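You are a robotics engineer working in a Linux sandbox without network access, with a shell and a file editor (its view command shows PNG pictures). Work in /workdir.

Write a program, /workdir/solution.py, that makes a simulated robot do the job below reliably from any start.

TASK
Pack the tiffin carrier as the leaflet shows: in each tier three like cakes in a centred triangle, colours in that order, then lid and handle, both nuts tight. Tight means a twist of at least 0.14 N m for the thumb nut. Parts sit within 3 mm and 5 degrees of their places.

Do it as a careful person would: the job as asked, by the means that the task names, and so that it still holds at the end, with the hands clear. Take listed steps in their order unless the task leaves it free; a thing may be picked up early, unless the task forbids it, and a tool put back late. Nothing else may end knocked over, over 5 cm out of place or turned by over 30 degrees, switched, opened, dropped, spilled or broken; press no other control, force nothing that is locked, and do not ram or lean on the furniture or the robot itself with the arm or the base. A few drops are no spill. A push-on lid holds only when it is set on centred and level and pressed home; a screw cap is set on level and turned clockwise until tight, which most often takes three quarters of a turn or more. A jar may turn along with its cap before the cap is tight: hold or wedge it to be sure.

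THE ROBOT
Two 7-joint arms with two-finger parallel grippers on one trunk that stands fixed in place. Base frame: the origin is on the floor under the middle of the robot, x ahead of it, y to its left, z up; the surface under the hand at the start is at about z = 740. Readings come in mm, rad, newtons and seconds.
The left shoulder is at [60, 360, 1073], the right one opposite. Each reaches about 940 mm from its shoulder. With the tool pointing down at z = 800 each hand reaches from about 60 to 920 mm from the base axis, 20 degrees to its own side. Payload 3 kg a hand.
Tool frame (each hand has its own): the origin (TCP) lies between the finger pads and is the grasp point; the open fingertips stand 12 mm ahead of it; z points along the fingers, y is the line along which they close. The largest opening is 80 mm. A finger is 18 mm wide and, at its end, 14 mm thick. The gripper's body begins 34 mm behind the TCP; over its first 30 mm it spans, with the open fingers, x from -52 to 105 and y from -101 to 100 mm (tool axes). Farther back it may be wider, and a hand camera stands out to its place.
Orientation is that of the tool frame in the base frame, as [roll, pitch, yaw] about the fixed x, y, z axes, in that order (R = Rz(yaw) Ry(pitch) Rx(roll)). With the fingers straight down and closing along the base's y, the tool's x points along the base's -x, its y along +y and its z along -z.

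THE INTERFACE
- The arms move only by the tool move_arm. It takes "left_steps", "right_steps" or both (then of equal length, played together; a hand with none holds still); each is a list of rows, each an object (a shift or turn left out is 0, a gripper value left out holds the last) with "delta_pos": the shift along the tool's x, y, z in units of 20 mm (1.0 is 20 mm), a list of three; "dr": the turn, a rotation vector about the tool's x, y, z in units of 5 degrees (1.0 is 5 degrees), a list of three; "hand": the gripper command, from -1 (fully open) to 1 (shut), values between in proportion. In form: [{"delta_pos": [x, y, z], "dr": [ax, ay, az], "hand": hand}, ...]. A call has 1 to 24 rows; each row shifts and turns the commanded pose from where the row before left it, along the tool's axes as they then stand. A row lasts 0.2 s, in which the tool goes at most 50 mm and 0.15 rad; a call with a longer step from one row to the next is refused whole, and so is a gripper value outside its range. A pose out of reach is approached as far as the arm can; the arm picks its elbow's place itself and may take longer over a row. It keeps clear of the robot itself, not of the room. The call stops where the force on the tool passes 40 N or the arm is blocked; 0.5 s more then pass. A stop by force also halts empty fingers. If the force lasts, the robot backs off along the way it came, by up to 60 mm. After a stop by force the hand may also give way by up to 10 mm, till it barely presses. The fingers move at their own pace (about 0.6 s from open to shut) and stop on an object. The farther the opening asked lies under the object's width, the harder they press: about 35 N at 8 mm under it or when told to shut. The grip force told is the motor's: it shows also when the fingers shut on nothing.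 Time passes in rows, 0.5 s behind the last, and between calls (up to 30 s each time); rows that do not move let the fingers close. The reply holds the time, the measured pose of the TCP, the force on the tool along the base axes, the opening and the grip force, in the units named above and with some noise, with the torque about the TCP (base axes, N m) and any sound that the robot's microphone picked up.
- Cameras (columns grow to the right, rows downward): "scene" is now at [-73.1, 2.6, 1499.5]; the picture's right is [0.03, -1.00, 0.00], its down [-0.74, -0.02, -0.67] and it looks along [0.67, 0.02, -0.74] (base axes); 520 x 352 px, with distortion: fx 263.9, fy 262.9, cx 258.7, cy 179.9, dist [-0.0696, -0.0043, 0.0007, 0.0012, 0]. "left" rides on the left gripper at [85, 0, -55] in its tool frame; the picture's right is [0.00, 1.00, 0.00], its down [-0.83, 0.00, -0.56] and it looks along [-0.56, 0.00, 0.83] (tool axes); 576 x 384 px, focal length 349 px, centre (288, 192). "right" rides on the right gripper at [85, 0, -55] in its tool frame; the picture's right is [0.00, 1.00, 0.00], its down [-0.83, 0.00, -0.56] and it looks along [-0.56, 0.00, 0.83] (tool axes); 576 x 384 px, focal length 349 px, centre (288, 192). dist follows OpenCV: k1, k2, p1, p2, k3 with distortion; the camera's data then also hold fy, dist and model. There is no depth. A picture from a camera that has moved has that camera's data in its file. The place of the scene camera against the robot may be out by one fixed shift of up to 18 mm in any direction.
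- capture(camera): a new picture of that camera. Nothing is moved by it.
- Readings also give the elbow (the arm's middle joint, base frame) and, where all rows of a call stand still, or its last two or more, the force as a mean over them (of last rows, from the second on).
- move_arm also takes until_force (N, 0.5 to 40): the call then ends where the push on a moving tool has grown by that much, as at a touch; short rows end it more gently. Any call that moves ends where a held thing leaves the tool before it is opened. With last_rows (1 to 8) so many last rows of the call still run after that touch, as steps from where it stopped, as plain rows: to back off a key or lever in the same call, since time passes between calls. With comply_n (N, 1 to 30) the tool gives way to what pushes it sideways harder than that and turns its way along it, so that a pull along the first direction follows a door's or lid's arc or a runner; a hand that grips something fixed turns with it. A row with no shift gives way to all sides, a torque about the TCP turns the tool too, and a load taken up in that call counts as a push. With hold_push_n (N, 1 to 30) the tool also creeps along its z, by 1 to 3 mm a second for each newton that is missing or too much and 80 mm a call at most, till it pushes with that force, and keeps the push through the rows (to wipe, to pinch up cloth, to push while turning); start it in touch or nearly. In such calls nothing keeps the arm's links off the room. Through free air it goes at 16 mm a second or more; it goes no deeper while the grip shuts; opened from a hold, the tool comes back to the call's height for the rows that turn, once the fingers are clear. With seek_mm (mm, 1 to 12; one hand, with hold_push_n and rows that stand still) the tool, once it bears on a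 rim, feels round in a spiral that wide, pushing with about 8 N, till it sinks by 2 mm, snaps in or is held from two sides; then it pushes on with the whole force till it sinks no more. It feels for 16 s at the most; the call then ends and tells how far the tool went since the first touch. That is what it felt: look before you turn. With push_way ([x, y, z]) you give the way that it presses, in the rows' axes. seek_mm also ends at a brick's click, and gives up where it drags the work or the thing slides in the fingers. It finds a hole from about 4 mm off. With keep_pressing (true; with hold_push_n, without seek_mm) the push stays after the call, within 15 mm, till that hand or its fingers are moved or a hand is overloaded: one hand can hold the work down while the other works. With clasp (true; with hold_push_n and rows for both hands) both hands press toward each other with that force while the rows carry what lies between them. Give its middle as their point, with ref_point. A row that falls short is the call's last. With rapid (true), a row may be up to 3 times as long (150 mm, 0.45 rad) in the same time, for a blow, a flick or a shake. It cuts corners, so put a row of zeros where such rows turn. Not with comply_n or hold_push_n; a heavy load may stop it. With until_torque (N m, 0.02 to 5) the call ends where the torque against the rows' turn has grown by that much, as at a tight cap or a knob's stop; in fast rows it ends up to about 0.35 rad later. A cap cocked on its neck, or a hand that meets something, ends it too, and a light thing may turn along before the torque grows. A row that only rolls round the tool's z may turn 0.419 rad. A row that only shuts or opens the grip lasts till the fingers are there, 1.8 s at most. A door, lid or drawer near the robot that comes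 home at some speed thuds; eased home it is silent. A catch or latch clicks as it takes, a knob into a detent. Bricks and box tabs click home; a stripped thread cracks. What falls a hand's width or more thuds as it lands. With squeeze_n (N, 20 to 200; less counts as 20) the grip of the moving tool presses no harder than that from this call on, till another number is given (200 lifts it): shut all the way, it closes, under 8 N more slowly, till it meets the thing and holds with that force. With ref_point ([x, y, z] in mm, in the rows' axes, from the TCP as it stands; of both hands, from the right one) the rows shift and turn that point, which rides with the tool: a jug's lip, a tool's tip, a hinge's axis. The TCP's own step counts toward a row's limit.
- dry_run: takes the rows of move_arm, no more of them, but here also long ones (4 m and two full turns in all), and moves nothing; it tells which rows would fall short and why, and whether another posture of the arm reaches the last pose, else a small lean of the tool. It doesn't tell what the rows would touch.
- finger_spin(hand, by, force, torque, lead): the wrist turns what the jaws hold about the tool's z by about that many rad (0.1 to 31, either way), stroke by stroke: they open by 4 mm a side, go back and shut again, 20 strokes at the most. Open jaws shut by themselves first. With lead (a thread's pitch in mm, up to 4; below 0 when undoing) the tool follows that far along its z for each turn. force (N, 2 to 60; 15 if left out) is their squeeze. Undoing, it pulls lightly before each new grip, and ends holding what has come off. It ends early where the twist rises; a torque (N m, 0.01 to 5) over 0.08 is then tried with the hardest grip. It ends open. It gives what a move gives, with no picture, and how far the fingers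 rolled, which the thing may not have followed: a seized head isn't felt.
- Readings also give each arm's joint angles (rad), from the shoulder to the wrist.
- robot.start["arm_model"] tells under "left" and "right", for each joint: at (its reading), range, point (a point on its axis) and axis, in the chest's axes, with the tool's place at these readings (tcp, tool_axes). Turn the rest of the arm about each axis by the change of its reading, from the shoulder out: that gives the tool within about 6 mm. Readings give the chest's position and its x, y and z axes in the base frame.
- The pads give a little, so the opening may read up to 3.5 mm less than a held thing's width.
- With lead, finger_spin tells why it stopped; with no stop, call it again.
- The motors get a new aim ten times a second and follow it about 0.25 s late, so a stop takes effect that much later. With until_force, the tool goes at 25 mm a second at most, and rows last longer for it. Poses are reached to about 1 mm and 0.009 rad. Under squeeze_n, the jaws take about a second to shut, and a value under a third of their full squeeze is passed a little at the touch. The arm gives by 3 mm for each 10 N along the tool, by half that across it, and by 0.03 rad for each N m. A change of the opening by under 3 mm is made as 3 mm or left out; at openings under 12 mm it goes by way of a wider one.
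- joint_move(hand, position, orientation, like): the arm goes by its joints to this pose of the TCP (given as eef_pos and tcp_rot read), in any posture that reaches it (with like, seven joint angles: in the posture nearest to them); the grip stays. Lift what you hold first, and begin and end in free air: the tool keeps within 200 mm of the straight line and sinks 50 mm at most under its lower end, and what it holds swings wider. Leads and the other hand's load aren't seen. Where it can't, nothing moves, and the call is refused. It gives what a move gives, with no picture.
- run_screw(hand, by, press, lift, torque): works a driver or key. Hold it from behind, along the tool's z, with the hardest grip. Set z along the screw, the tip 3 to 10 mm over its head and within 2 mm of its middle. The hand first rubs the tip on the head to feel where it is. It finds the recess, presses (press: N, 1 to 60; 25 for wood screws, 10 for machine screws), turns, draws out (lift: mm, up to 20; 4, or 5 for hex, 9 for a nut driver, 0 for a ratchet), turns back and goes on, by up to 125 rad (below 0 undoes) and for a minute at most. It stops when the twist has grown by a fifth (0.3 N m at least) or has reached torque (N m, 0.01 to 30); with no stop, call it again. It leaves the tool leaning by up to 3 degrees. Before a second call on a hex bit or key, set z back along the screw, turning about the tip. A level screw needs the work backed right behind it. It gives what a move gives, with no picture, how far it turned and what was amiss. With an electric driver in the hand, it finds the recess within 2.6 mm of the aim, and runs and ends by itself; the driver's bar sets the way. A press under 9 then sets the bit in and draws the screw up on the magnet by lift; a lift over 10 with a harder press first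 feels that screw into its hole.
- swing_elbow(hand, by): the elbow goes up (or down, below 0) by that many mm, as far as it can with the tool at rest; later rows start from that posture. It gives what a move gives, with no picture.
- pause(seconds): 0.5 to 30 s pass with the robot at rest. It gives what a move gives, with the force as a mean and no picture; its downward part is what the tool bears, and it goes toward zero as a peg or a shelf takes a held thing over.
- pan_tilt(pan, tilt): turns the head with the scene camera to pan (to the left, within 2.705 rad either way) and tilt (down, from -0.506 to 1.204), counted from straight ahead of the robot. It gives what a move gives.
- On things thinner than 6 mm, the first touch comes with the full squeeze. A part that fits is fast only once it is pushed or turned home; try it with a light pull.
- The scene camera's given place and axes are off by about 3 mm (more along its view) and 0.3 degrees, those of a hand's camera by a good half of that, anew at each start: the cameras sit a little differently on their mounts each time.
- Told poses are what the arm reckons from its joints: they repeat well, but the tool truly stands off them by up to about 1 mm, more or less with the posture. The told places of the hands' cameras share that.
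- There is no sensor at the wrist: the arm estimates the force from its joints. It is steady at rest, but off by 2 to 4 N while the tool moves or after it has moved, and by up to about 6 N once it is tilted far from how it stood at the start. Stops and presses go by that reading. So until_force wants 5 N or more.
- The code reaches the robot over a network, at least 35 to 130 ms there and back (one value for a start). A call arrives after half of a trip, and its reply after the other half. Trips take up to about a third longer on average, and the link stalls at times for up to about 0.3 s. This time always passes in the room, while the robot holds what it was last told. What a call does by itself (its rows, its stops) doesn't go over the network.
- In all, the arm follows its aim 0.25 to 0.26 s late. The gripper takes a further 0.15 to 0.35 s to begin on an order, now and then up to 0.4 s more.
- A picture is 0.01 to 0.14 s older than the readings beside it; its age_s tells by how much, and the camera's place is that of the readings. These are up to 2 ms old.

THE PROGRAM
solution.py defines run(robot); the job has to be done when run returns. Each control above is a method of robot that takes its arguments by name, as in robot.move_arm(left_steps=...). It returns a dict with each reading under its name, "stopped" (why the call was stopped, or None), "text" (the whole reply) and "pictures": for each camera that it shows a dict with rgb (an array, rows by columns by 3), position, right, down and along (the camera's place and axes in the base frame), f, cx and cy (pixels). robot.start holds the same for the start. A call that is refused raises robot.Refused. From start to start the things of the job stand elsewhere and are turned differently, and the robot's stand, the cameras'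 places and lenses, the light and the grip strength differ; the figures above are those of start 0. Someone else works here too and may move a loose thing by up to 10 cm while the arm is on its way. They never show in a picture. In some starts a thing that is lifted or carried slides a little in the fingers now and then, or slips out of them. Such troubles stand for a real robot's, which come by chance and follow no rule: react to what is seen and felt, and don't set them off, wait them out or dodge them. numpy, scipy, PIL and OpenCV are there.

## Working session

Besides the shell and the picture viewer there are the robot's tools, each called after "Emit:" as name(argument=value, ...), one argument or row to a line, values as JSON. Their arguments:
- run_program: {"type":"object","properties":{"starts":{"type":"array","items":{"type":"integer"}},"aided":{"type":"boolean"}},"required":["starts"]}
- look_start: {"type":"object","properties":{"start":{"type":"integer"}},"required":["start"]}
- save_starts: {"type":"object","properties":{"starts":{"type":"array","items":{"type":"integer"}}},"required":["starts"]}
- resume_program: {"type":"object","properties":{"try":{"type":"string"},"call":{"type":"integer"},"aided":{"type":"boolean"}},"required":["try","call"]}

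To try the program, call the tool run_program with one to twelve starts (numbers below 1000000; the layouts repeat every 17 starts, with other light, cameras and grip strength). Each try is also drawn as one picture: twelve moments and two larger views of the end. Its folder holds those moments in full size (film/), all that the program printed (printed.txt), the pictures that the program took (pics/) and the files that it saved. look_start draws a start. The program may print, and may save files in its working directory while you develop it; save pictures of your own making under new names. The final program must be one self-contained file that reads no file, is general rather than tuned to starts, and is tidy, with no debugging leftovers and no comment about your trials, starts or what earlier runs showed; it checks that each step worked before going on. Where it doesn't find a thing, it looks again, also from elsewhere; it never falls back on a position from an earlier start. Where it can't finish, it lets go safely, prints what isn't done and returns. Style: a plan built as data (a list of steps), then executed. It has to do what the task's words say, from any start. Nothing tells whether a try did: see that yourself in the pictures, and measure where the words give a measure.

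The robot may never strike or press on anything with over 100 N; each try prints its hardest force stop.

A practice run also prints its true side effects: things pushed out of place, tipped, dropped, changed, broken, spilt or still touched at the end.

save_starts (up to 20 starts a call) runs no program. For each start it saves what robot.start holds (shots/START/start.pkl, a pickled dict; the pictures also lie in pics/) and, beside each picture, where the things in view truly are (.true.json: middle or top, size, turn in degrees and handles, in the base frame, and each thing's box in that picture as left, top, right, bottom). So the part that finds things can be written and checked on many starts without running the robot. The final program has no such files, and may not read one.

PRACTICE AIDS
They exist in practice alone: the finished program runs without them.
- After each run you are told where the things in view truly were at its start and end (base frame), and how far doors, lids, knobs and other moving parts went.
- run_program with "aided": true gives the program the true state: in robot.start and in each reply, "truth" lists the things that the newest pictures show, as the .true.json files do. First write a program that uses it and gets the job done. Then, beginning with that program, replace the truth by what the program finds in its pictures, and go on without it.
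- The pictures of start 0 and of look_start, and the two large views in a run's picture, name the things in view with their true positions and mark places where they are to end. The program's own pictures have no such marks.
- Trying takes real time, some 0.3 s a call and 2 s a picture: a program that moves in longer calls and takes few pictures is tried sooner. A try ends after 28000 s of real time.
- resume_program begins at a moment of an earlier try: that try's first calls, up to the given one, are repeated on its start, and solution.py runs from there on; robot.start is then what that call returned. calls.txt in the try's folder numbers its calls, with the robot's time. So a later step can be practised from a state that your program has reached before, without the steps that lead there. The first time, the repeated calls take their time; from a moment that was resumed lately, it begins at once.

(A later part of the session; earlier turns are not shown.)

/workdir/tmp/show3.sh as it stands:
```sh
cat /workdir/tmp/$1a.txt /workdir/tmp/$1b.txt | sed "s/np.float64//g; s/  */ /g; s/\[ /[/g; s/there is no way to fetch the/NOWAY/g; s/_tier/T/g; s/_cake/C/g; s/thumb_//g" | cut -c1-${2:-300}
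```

View /workdir/tmp/s.png

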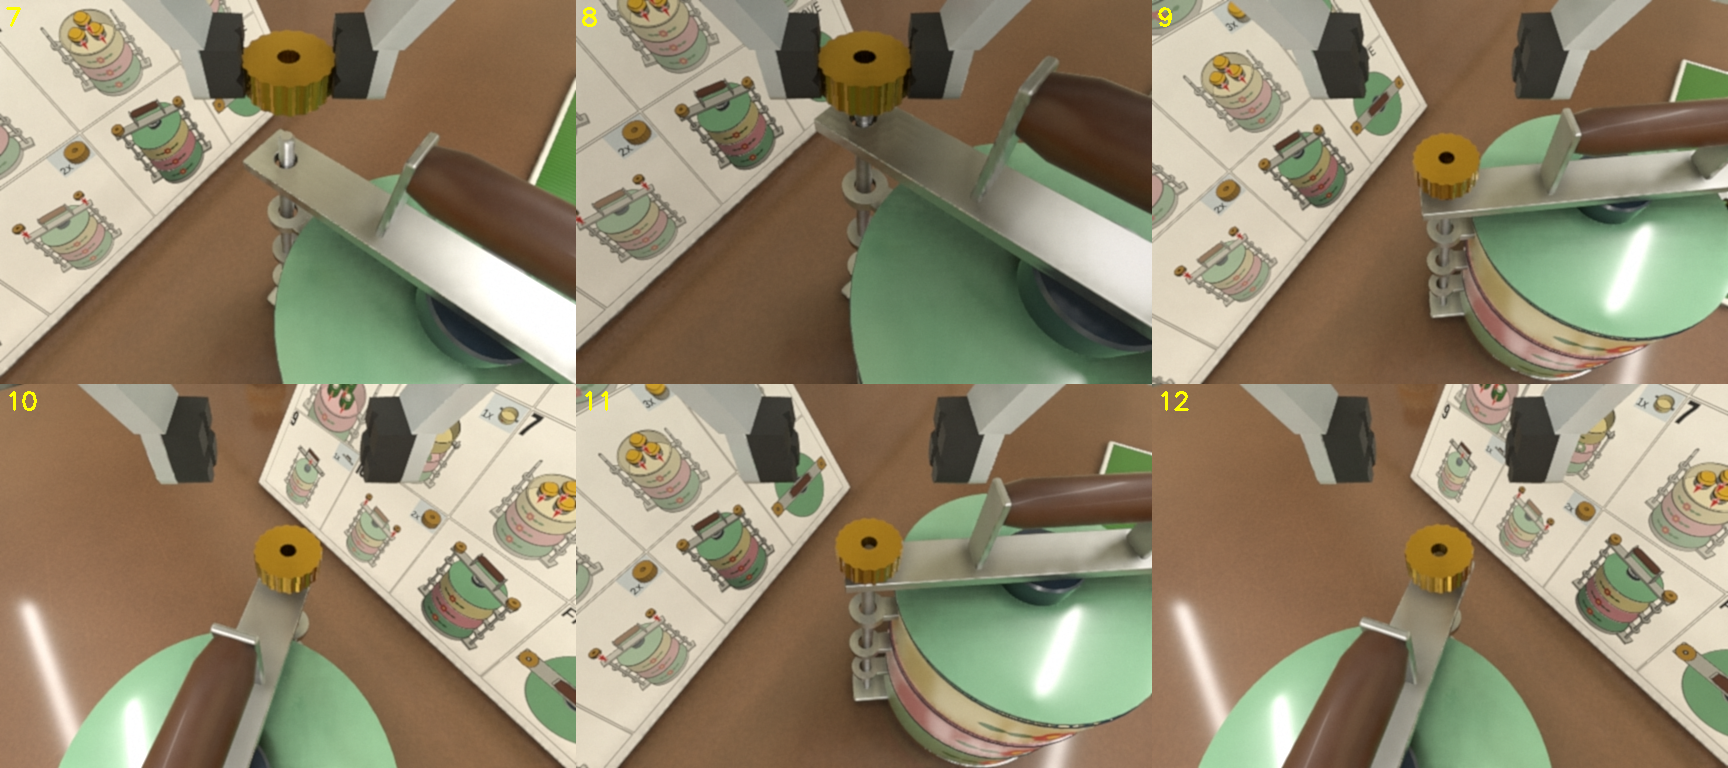

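```bash
cd /workdir; cat > tmp/t142.py <<'EOF'
import re,glob,sys,numpy as np
pats=sys.argv[1:] or ['08[0-9]','09[0-9]']
for d in sorted(sum([glob.glob('/workdir/runs/%s_*'%p) for p in pats],[])):
    try: t=open(d+'/notes.txt').read()
    except: continue
    out=[]; last=None
    for m in re.finditer(r'\[(\d+)\] (\d+)s (\w) (carrier|nut) gap ((?:[^\n]*\n        )*?)[^\n]*?handle \[\s*([-\d.]+)\s+([-\d.]+)\s+([-\d.]+)\s*\] yaw ([-\d.]+)',t):
        y=float(m[9])
        if last is not None:
            dy=(y-last[0]+90)%180-90
            if abs(dy)>4: out.append('%s>%s %+.0f'%(last[1],m[4],dy))
        last=(y,m[4])
    if out: print(d.split('/')[-1], out)
EOF
python3 tmp/t142.py; ls -d runs/08* runs/09* | wc -l; sh tmp/show3.sh m2 200
```

```text
090_start328 ['carrier>carrier +7']
091_start328 ['carrier>nut +39']
56
(0, 0) ok 1213s cpu 36s site [644 103] strain 47 nut[743 -331]>[659 -99] nut[858 352]>[760 360]
(2, 0) ok 1348s cpu 40s site [616 10] strain 0 handle[576 -10]>[740 420] SLIDE[616 10]+0 nut[793 -150]>[719 -379] redC[818 -46]>[800 -100] nut[861 336]>[760 340]
(4, 0) ok 1531s cpu 49s site [555 -6] strain 0 redC[502 62]>[740 380] handle[567 36]>[580 340] SLIDE[555 -6]+0 redC[514 -456]>[539 -540] greenC[831 15]>[719 139] yellowC[891 -298]>[739 -260] nut[893 3
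(6, 0) ok 1324s cpu 33s site [678 45] strain 0 SLIDE[678 45]-45 greenC[672 -446]>[759 -440] nut[880 468]>[760 439] nut[869 -296]>[759 -360]
(8, 0) ok 1302s cpu 47s site [650 -10] strain 0 redC[796 64]>[740 200] yellowC[652 -165]>[719 199]
(10, 0) ok 1392s cpu 42s site [691 0] strain 0 redC[485 -265]>[700 220] greenC[555 -468]>[539 -540] yellowC[491 -99]>[500 -59]
(12, 0) ok 1330s cpu 32s site [652 74] strain 0 handle[590 118]>[600 440] SLIDE[652 74]+0 redC[700 -310]>[659 -500] nut[890 -63]>[780 -179]
(14, 0) ok 1306s cpu 29s site [702 3] strain 0 pinkT[749 -127]>[600 360] SLIDE[702 3]+0 greenC[611 -274]>[679 219]
(16, 0) ok 1313s cpu 45s site [585 39] strain 0 SLIDE[585 39]+0 greenC[540 -289]>[639 -179] yellowC[399 -397]>[640 -180]
(1, 0) ok 1253s cpu 39s site [627 89] strain 0 SLIDE[627 89]+0 greenC[794 -43]>[720 -119]
(3, 0) ok 1588s cpu 98s site [660 70] strain 0 greenT[809 325]>[720 400] SLIDE[800 190]+0 greenC[871 22]>[719 279] SLIDE[820 30]+0 nut[896 168]>[819 240] handle[614 94]>[619 579] SLIDE[660 70]+45 redC
(5, 0) ok 1216s cpu 42s site [652 118] strain 172 nut[771 -8]>[680 -100]
(7, 0) ok 1280s cpu 41s site [669 36] strain 0 SLIDE[669 36]+0 yellowC[498 -399]>[440 -19] nut[658 -343]>[620 -180]
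(9, 0) ok 1520s cpu 118s site [615 122] strain 0 lid[574 363]>[579 399] SLIDE[695 222]+45 pinkT[788 -79]>[540 699] nut[876 101]>[740 -20] handle[559 164]>[540 519] SLIDE[615 122]+0 redC[818 166]>[499 
(11, 0) ok 1411s cpu 66s site [641 -38] strain 0 SLIDE[641 -38]+0 redC[447 -285]>[720 199] yellowC[608 -327]>[459 -100] nut[749 -52]>[739 -279] nut[642 124]>[600 180]
(13, 0) ok 1237s cpu 33s site [611 130] strain 0 handle[587 142]>[740 459] SLIDE[611 130]+45
(15, 0) ok 1499s cpu 38s site [680 40] strain 0 handle[623 51]>[640 339] SLIDE[680 40]+0 pinkT[839 -274]>[819 -320] redC[861 -105]>[760 -220] greenC[711 -460]>[720 -539] greenC[590 -451]>[600 -540] nu
```

```bash
cd /workdir; cp -r dev bak/dev_1240; python3 dev/final.py solution.py; python3 -m py_compile solution.py; cp solution.py bak/final_a.py; sed -n 1,470p solution.py
```

```text
once: []
unused in bar_edges {'eye'}
unused in fallen_handle_edges {'eye'}
lines 2079 long [] leftovers []
"""Packs the tiffin carrier in the order of its leaflet.

Lengths are in mm and angles in degrees. A pose is a 4 x 4 matrix in the base frame. A part's own
origin is the middle of its underside, with x along the line through its two holes or rods.
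"""
import functools
import itertools
import math
from collections import Counter, namedtuple

import cv2
import numpy as np
from scipy.spatial import ConvexHull, cKDTree
from scipy.spatial.transform import Rotation


# ---------------------------------------------------------------- geometry

UP = np.array([0.0, 0.0, 1.0])


def vec(*values):
    return np.array(values, float)


def norm(v):
    return np.sqrt(np.einsum('...i,...i', v, v))


def level_distance(a, b):
    return norm((a - b)[..., :2])


def unit(v):
    return v / np.maximum(norm(v), 1e-9)[..., None]


def wrap(angle, period=360.0):
    return (angle + period / 2) % period - period / 2


def bearing(v):
    return math.degrees(math.atan2(v[1], v[0]))


def toward(angle):
    return vec(math.cos(math.radians(angle)), math.sin(math.radians(angle)), 0)


def pose(place=(0, 0, 0), yaw=0.0, pitch=0.0, roll=0.0):
    matrix = np.eye(4)
    matrix[:3, :3] = Rotation.from_euler('xyz', [roll, pitch, yaw], degrees=True).as_matrix()
    matrix[:3, 3] = place
    return matrix


def tool_pose(place, heading=0.0, lean=0.0):
    """Fingers down, the hand's camera facing `heading`, the fingertips leant that way by `lean`."""
    return pose(place, heading, -lean) @ np.diag([-1.0, 1.0, -1.0, 1.0])


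def heading_of(tool):
    return bearing(tool[:3, 1]) - 90


def place_of(matrix):
    return matrix[:3, 3].copy()


def yaw_of(matrix):
    return bearing(matrix[:3, 0])


def tilt_of(matrix):
    return math.degrees(math.acos(min(1.0, abs(matrix[2, 2]))))


def levelled(matrix):
    return pose(place_of(matrix), yaw_of(matrix))


def shifted(matrix, by):
    return pose(by) @ matrix


def raised(matrix, by):
    return shifted(matrix, by * UP)


def nudged(matrix, twist):
    """The pose shifted by twist[:3] and turned about its own origin by twist[3:] (rad, base axes)."""
    result = matrix.copy()
    result[:3, :3] = Rotation.from_rotvec(twist[3:]).as_matrix() @ matrix[:3, :3]
    result[:3, 3] += twist[:3]
    return result


def twist_between(start, end):
    turn = Rotation.from_matrix(end[:3, :3] @ start[:3, :3].T).as_rotvec()
    return np.r_[end[:3, 3] - start[:3, 3], turn]


def inverse(matrix):
    return np.linalg.inv(matrix)


def carried(matrix, points):
    return np.asarray(points, float) @ matrix[:3, :3].T + matrix[:3, 3]


def circle(radius, height, count, centre=(0, 0)):
    angle = (np.arange(count) + 0.5) * 2 * np.pi / count
    return np.c_[centre[0] + radius * np.cos(angle), centre[1] + radius * np.sin(angle), np.full(count, height)]


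# A solid is a box, or an upright cylinder with an optional bore; a shape is a list of solids.
Solid = namedtuple('Solid', 'centre half bore')


def box(x, y, z):
    spans = np.sort(np.array([x, y, z], float))
    return Solid(spans.mean(1), (spans[:, 1] - spans[:, 0]) / 2, None)


def drum(radius, z, centre=(0, 0), bore=0.0):
    return Solid(vec(*centre, (z[0] + z[1]) / 2), vec(radius, radius, abs(z[1] - z[0]) / 2), bore)


def distance_to(shape, points):
    """Signed distance from points to a shape."""
    least, (x, y, z) = np.full(points.shape[:-1], np.inf), np.moveaxis(points, -1, 0)
    for centre, half, bore in shape:
        if bore is None:
            over = [np.abs(x - centre[0]) - half[0], np.abs(y - centre[1]) - half[1]]
        else:
            radial = np.hypot(x - centre[0], y - centre[1])
            over = [np.maximum(radial - half[0], bore - radial) if bore else radial - half[0]]
        over = np.array([*over, np.abs(z - centre[2]) - half[2]])
        least = np.minimum(least, np.sqrt((np.maximum(over, 0) ** 2).sum(0)) + np.minimum(over.max(0), 0))
    return least


def hidden_by(shape, points, eye, shrink):
    """Which points' lines of sight pass through the shape, taken `shrink` smaller all round."""
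    ways, hidden = eye - points + 1e-9, np.zeros(len(points), bool)
    for centre, half, bore in shape:
        start, half = points - centre, np.maximum(half - shrink, 0)
        crossings = (np.array([-half, half])[:, None] - start) / ways
        enter = np.maximum(crossings.min(0).max(1), 2 / norm(ways))
        leave = np.minimum(crossings.max(0).min(1), 1)
        through = enter < leave
        if bore is not None:
            nearest = np.clip(-(start * ways)[:, :2].sum(1) / norm(ways[:, :2]) ** 2, enter, leave)
            radial = norm(start[:, :2] + np.array([nearest, enter, leave])[..., None] * ways[:, :2])
            through &= (radial[0] < half[0]) & (radial.max(0) > bore + shrink)
        hidden |= through
    return hidden


def skin_of(shape, spacing=4.0):
    """Points spread over a shape's surface."""
    clouds = []
    for centre, half, bore in shape:
        axes = [np.linspace(-h, h, int(2 * h / spacing) + 2) for h in half]
        grid = np.stack(np.meshgrid(*axes), -1).reshape(-1, 3)
        if bore is None:
            clouds.append(centre + grid[np.isclose(np.abs(grid), half).any(1)])
            continue
        radial = np.hypot(grid[:, 0], grid[:, 1])
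        clouds.append(centre + grid[np.isclose(grid[:, 2], half[2]) & (radial < half[0]) & (radial > bore)])
        clouds += [centre + circle(r, z, int(6.3 * r / spacing) + 4) for r in (half[0], bore) if r for z in axes[2]]
    return np.vstack(clouds)


# ---------------------------------------------------------------- the parts

TABLE = 740.0
HOLES = (-79.0, 79.0)
ROD_TOP, DISH_FLOOR, DISH_RIM = 180.0, 8.0, 12.0
TIER_RIM, TIER_FLOOR, EAR_UNDER, EAR_TOP = 47.0, 8.0, 34.0, 39.0
TIER_PITCH, HANDLE_SEAT, NUT_START, THREAD_PITCH = 42.0, 164.0, 176.0, 1.0
KNOB_TOP, BAR_TOP, NUT_TOP, TRAY_TOP = 30.0, 5.0, 14.0, 6.0
ON_ITS_SIDE, ON_ITS_RIM = pose(11.3 * UP, roll=-94), pose((0, -9, 13), roll=-90)

# An edge is a run of points with tangents, the part lying to the left as the camera sees it. Its
# tint weighs red, green and blue so that the left side is the higher; ANY takes every contrast.
Edge = namedtuple('Edge', 'points tangents tint')
ANY, LIGHT = vec(0, 0, 0), vec(0.58, 0.58, 0.58)


def ring(radius, height, eye, centre=(0, 0), tint=ANY, hole=False, side=0, spacing=3.0):
    """A level circle; side 1 keeps the arc that faces the eye, side -1 the far arc."""
    points = circle(radius, height, max(20, int(6.3 * radius / spacing)), centre)
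    outward = unit((points - vec(*centre, height)))
    keep = side * (unit(eye - points) * outward).sum(1) >= 0.05 * abs(side)
    return Edge(points[keep], np.cross(UP, outward[keep]) * (-1 if hole else 1), tint)


def line(start, end, tint=ANY, spacing=2.0):
    start, end = vec(*start), vec(*end)
    count = max(2, int(norm(end - start) / spacing))
    share = (np.arange(count)[:, None] + 0.5) / count
    return Edge(start + share * (end - start), np.tile(unit(end - start), (count, 1)), tint)


def flanks(radius, z, eye, centre=(0, 0), tint=ANY, spacing=2.0):
    """The two outlines of an upright cylinder."""
    middle = vec(*centre, 0)
    away = (eye - middle)[:2]
    spread = math.degrees(math.acos(min(1.0, radius / norm(away))))
    right, left = (middle + radius * toward(bearing(away) + sign * spread) for sign in (1, -1))
    return [line(right + z[0] * UP, right + z[1] * UP, tint, spacing),
            line(left + z[1] * UP, left + z[0] * UP, tint, spacing)]


def outline(profile, eye, tint):
    """The silhouette of a convex turned shape, given as (radius, height) pairs."""
    points = np.vstack([circle(radius, height, 60) for radius, height in profile])
    ahead = unit(points.mean(0) - eye)
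    right = unit(np.cross(ahead, UP + vec(1e-3, 0, 0)))
    rays = points - eye
    flat = np.c_[rays @ right, rays @ np.cross(right, ahead)] / (rays @ ahead)[:, None]
    corners = points[ConvexHull(flat).vertices]
    steps = np.roll(corners, -1, 0) - corners
    counts = np.ceil(norm(steps) / 2.5).astype(int)
    share = np.concatenate([(np.arange(n) + 0.5) / n for n in counts])[:, None]
    return Edge(np.repeat(corners, counts, 0) + share * np.repeat(steps, counts, 0),
                np.repeat(unit(steps), counts, 0), tint)


def frame_edges(eye):
    edges = [ring(64.9, DISH_RIM, eye), ring(61.4, DISH_RIM - 0.4, eye, hole=True, side=-1)]
    for x in HOLES:
        corners = [np.sign(x) * vec(along, across, 0) + 4.5 * UP
                   for along, across in ((67, -11), (90, -11), (90, 11), (67, 11))]
        edges += [line(a, b) for a, b in zip(corners, corners[1:])]
        edges += flanks(3.1, (8, ROD_TOP - 24), eye, (x, 0), spacing=4)
        edges += flanks(3.0, (ROD_TOP - 22, ROD_TOP - 2), eye, (x, 0), spacing=0.8)
        edges.append(ring(2.0, ROD_TOP, eye, (x, 0), side=-1))
    return edges


def tier_edges(eye):
    close = norm(eye - TIER_RIM * UP) < 130
    step = 1.2 if close else 3.0
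    edges = [ring(64.0, TIER_RIM, eye, side=-1), ring(64.0, TIER_RIM - 0.3, eye, tint=LIGHT, side=1, spacing=step),
             ring(61.0, TIER_RIM, eye, tint=LIGHT, hole=True), *flanks(64.0, (6, TIER_RIM - 4), eye, spacing=step)]
    if close:
        edges.append(ring(64.4, TIER_RIM - 2, eye, tint=-LIGHT, side=1, spacing=step))
    for x in HOLES:
        ear = ring(9.5, EAR_TOP, eye, (x, 0), spacing=1.2)
        free = np.abs(ear.points[:, 0]) > abs(x) - 6
        edges += [Edge(ear.points[free], ear.tangents[free], ANY),
                  ring(4.45, EAR_TOP, eye, (x, 0), hole=True, spacing=0.9)]
    return edges


def lid_edges(eye):
    return [ring(65.3, 7.2, eye, tint=vec(-0.3, 0.9, 0.3)), ring(17.9, 28.5, eye, tint=-LIGHT, side=-1, spacing=2),
            ring(16.7, 15.0, eye, tint=-LIGHT, side=1, spacing=2), *flanks(17.6, (18, 27), eye, tint=-LIGHT)]


def bar_edges(eye):
    corners = [(x, y, BAR_TOP) for x, y in ((-91, -11), (91, -11), (91, 11), (-91, 11), (-91, -11))]
    edges = [line(a, b) for a, b in zip(corners, corners[1:])]
    for s in (-1, 1):
        edges += [line((36.8 * s, -8 * s, 41.5), (36.8 * s, 8 * s, 41.5), LIGHT, spacing=1),
                  line((34.3 * s, 8 * s, 41.5), (34.3 * s, -8 * s, 41.5), LIGHT, spacing=1)]
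    return edges


def handle_edges(eye):
    return bar_edges(eye) + [ring(4.5, BAR_TOP, eye, (x, 0), hole=True, spacing=0.8) for x in HOLES]


def fallen_handle_edges(eye):
    edges = []
    for x, y, z in (((-91, 91), -11, (0, BAR_TOP)), ((-37, -34), -8, (8, 41.7)), ((34, 37), -8, (8, 41.7))):
        corners = carried(ON_ITS_SIDE, [(x[i], y, z[k]) for i, k in ((0, 0), (1, 0), (1, 1), (0, 1), (0, 0))])
        edges += [line(a, b, LIGHT) for a, b in zip(corners, corners[1:])]
    return edges


def nut_edges(eye):
    return [ring(12.8, NUT_TOP, eye, tint=ANY if norm(eye) < 130 else vec(0.4, 0.8, -0.45), spacing=1.5),
            ring(3.0, NUT_TOP, eye, tint=vec(0.7, 0.7, 0), hole=True, spacing=0.8)]


def upturned_nut_edges(eye):
    return [ring(12.8, 10, eye, tint=vec(0.4, 0.8, -0.45), spacing=1.5),
            ring(8.0, NUT_TOP, eye, tint=LIGHT, side=1, spacing=1.5),
            ring(3.4, NUT_TOP, eye, tint=vec(0.7, 0.7, 0), hole=True, spacing=0.8)]


def fallen_nut_edges(eye):
    eye, parts, edges = carried(inverse(ON_ITS_RIM), eye), ((12.8, (4, NUT_TOP)), (8, (0, 4))), []
    for (radius, heights), other in itertools.permutations(parts):
        points, tangents, tint = outline([(radius, height) for height in heights], eye, vec(0.3, 0.3, -0.9))
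        free = ~hidden_by([drum(*other)], 2 * points - eye, eye, 0)
        edges.append(Edge(carried(ON_ITS_RIM, points[free]), tangents[free] @ ON_ITS_RIM[:3, :3].T, tint))
    return edges


def ang_ku_edges(eye):
    return [outline([(17.7, 0.6), (18.4, 7.4), (17.1, 14.2), (9.6, 20.5)], eye, vec(0.7, -0.7, -0.1))]


def pandan_edges(eye):
    return [outline([(15.5, 0.1), (18.6, 16.9), (16.4, 20.0)], eye, vec(-0.55, 0.8, -0.25)),
            outline([(9.6, 17.9), (8.3, 21.5)], eye, vec(0.6, 0.3, 0.75))]


def apam_edges(eye):
    return [outline([(17.8, 14.5), (18.8, 17.3), (15.0, 23.8)], eye, vec(0.4, 0.4, -0.8))]


# Bounds on log(red / green), log(blue / green) and green in a balanced picture.
COLOURS = {
    'table': ((0.22, -0.42, 30), (0.42, -0.16, 160)),
    'steel': ((-0.03, -0.21, 95), (0.14, 0.08, 999)),
    'slate': ((-0.22, -0.06, 20), (0.04, 0.25, 125)),
    'mint': ((-0.50, -0.45, 45), (-0.07, -0.06, 999)),
    'pink': ((0.22, -0.10, 40), (0.70, 0.18, 999)),
    'cream': ((0.02, -0.56, 70), (0.20, -0.21, 999)),
    'brass': ((0.20, -3.00, 55), (0.48, -0.68, 999)),
    'knurl': ((0.10, -3.00, 30), (0.68, -0.70, 190)),
    'red': ((0.70, -1.00, 5), (3.00, 0.35, 999)),
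    'leaf': ((-1.20, -2.00, 20), (-0.18, -0.45, 999)),
    'yellow': ((-0.02, -3.00, 105), (0.28, -0.70, 999)),
}

# A patch is a level solid of which some share, all or none, shows a colour from above.
Patch = namedtuple('Patch', 'colour solid share')


def disc(colour, height, radius, bore=0.0, share=1.0):
    return Patch(colour, drum(radius, (height - 1, height + 1), bore=bore), share)


def strip(colour, height, x, y, share=1.0):
    return Patch(colour, box(x, y, (height - 1, height + 1)), share)


class Kind:
    """What a sort of thing looks like. Turned by `period` it looks the same; 0 stands for round."""

    def __init__(self, name, shape, patches, edges=None, period=0, yaws=(0,), roughness=0.0):
        self.name, self.shape, self.patches, self.edges = name, shape, patches, edges
        self.period, self.yaws, self.roughness = period, yaws, roughness
        self.skin = skin_of(shape, 4.0 if edges else 8.0)
        self.radius, self.height = norm(self.skin[:, :2]).max(), self.skin[:, 2].max()


def tier_kind(name, colour):
    shape = [drum(64, (0, TIER_FLOOR)), drum(64, (0, TIER_RIM), bore=61),
             *(drum(9.5, (EAR_UNDER, EAR_TOP), (x, 0), bore=4.45) for x in HOLES)]
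    patches = [disc(colour, TIER_RIM, 61, 45), disc(colour, TIER_RIM, 78, 68, share=0), disc('slate', 28, 14, share=0)]
    return Kind(name, shape, patches, tier_edges, period=180)


def cake_kind(name, height, edges, patches, roughness):
    return Kind(name, [drum(18.5, (0, height - 5)), drum(9, (0, height))], patches, edges, roughness=roughness)


FRAME = Kind('frame', [drum(65, (0, DISH_FLOOR)), drum(65, (0, DISH_RIM), bore=61), box((-90, 90), (-11, 11), (0, 4.5)),
                       *(drum(3, (0, ROD_TOP), (x, 0)) for x in HOLES)],
             [disc('steel', 10, 58), disc('table', 10, 82, 70)], frame_edges, period=180)
GREEN_TIER, PINK_TIER = tier_kind('green tier', 'mint'), tier_kind('pink tier', 'pink')
CREAM_TIER = tier_kind('cream tier', 'cream')
LID = Kind('lid', [drum(65, (0, 7)), drum(48, (0, 11)), drum(28, (0, 14)), drum(17, (0, KNOB_TOP))],
           [disc('mint', 10, 60, 36), disc('slate', 28, 14)], lid_edges)
HANDLE = Kind('handle', [box((-91, 91), (-11, 11), (0, BAR_TOP)), box((-37, 37), (-8, 8), (28, 43.5)),
                         *(box((s * 34, s * 37), (-8, 8), (0, 41.7)) for s in (-1, 1))],
              [strip('steel', 5, (55, 89), (-9, 9)), strip('steel', 5, (-89, -55), (-9, 9)),
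               strip('steel', 5, (-89, 89), (15, 23), share=0), strip('steel', 5, (-89, 89), (-23, -15), share=0),
               strip('steel', 36, (-28, 28), (-4, 4), share=0)], handle_edges, period=180, yaws=range(0, 180, 5))
FITTED_HANDLE = Kind('handle', HANDLE.shape,
                     [disc('mint', -22, 64, 45, share=0.9), disc('mint', -23, 74, 67, share=0),
                      strip('mint', 36, (-28, 28), (-5, 5), share=0),
                      *(strip('steel', 5, (s * 42, s * 64), (-9, 9), 0.8) for s in (-1, 1))],
                     bar_edges, period=180, yaws=range(0, 180, 5))
FALLEN_HANDLE = Kind('handle', [box((-91, 91), (0, 6), (0, 22)), box((-37, 37), (6, 44), (0, 17))],
                     [strip('steel', 22, (-89, 89), (-3, 9), 0.4), strip('steel', 22, (-89, 89), (-19, -11), 0),
                      *(strip('steel', 18, (s * 31, s * 40), (12, 41), 0.25) for s in (-1, 1)),
                      strip('table', 18, (-89, 89), (14, 60), 0.6), strip('table', 22, (-89, 89), (-30, -11), 0.6)],
                     fallen_handle_edges, period=360, yaws=range(0, 360, 5))
NUT = Kind('thumb nut', [drum(13, (0, NUT_TOP))], [disc('brass', 13, 10.5, 5), disc('brass', 13, 22, 16, share=0)],
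           nut_edges, roughness=0.15)
UPTURNED_NUT = Kind('thumb nut', [drum(13, (0, 10)), drum(8, (0, NUT_TOP))], NUT.patches, upturned_nut_edges,
                    roughness=0.15)
FALLEN_NUT = Kind('thumb nut', [box((-13, 13), (-5, 5), (9, 17)), box((-9, 9), (-5, 5), (4, 22)),
                                box((-4, 4), (-5, 5), (0, 26)), box((-6, 6), (-9, -5), (7, 19))],
                  [disc('knurl', 16, 6), disc('knurl', 16, 28, 22, share=0)], fallen_nut_edges, 360, roughness=0.3)
ANG_KU = cake_kind('red cake', 22, ang_ku_edges, [disc('red', 16, 14), disc('red', 16, 27, 22, share=0)], 0.4)
PANDAN = cake_kind('green cake', 23, pandan_edges, [disc('steel', 25, 5), disc('leaf', 23, 17, 12.5)], 0.4)
APAM = cake_kind('yellow cake', 26, apam_edges, [disc('yellow', 24, 15), disc('yellow', 24, 27, 22, share=0)], 0.7)
TRAY = Kind('tray', [box((-66, 66), (-166, 166), (0, TRAY_TOP))],
            [strip('leaf', 6, (-58, 58), (-158, 158)), strip('table', 6, (-66, 66), (-166, 166), share=0)],
            yaws=range(-20, 21, 2))
LEAFLET = Kind('leaflet', [box((0.577 * z - 4, 0.577 * z + 16), (-215, 215), (z, z + 18)) for z in range(0, 270, 18)],
               [strip('steel', 14, (2, 14), (-205, 205)), strip('steel', 90, (40, 64), (-205, 205)),
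                strip('table', 0, (-24, -6), (-205, 205))], yaws=range(-20, 21, 2))
CARRIER = Kind('carrier', [drum(65, (0, 145)), box((-91, 91), (-11, 11), (0, 4.5)), box((-37, 37), (-8, 8), (145, 208)),
                           *(drum(11, (0, ROD_TOP), (x, 0)) for x in HOLES)], [])
CAKES, TIERS = (ANG_KU, PANDAN, APAM), (GREEN_TIER, PINK_TIER, CREAM_TIER)
NUT_ANY_WAY_UP = (NUT, UPTURNED_NUT, FALLEN_NUT)
SMALL = (*CAKES, *NUT_ANY_WAY_UP)
FALLEN, LYING = {HANDLE: FALLEN_HANDLE, NUT: FALLEN_NUT}, {HANDLE: ON_ITS_SIDE, NUT: ON_ITS_RIM}
CONVINCING = {**dict.fromkeys(CAKES, 0.3), FALLEN_NUT: 0.8}
STOCK = {TRAY: 1, LEAFLET: 1, FRAME: 1, LID: 1, HANDLE: 1, **dict.fromkeys(TIERS, 1), NUT: 2, **dict.fromkeys(CAKES, 3)}


class Thing:
    """One thing in the room; `support` is the share of its edges that the last fit found."""

    def __init__(self, kind, where):
        self.kind, self.pose = kind, where.copy()
        self.support, self.seen = 0.0, 0

    @property
    def place(self):
        return place_of(self.pose)

    @property
    def skin(self):
        return carried(self.pose, self.kind.skin)

    @property
    def confirmed(self):
        return self.seen >= 20 and self.support > CONVINCING.get(self.kind, 0.6)

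    def distance(self, points):
        return distance_to(self.kind.shape, carried(inverse(self.pose), points))


HAND_CORNERS = [(x, side * y, z) for x, y, z in ((109, 14, -45), (-52, 18, -41), (19, 101, -34), (-19, 101, -34))
                for side in (-1, 1)]


@functools.cache
def hand_shape(gap):
    """The gripper and wrist in the tool frame, with the fingers `gap` apart."""
    shape = [box((-18.5, 18.5), (-101, 101), (-100, -34)), box((-22, 22), (0, 101), (-100, -55)),
             box((-26, 26), (-55, 55), (-100, -34)), drum(34, (-110, -65)), drum(45, (-260, -100)),
             box((-32, 32), (0, 92), (-160, -88)), box((-39, 39), (0, 55), (-160, -95)),
             drum(26, (-145, -103), (-45, 45)), box((-8, 8), (-108, -40), (-122, -80)),
             box((-52, -25), (-18, 18), (-82, -41)), box((71, 109), (-14, 14), (-83, -45)),
             box((25, 80), (-6, 6), (-96, -66))]
    return shape + finger_shape(gap)


def finger_shape(gap):
    sections = ((9, 0, 15, (-7, 12)), (9.5, 6, 19, (-14, -7)), (10, 10, 22.2, (-19, -14)),
                (10, 11, 24.2, (-24, -19)), (10.5, 12, 26, (-34, -24)))
    return [box((-half, half), (s * (gap / 2 + inner), s * (gap / 2 + outer)), z)
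            for half, inner, outer, z in sections for s in (-1, 1)]


# ---------------------------------------------------------------- measuring in pictures

TABLE_COLOUR = vec(122, 88, 65)


def colour_balance(view):
    """Gains that give the table, the commonest reddish thing in the space before the robot, its usual brown."""
    spots = np.array([(x, y, TABLE) for x in range(500, 850, 6) for y in range(-520, 560, 6)])
    colours = view.sample(view.rgb, view.project(spots))[view.shows(spots)] + 1
    colours = colours[colours[:, 0] > colours[:, 1]]
    if len(colours) < 100:
        return vec(1, 1, 1)
```

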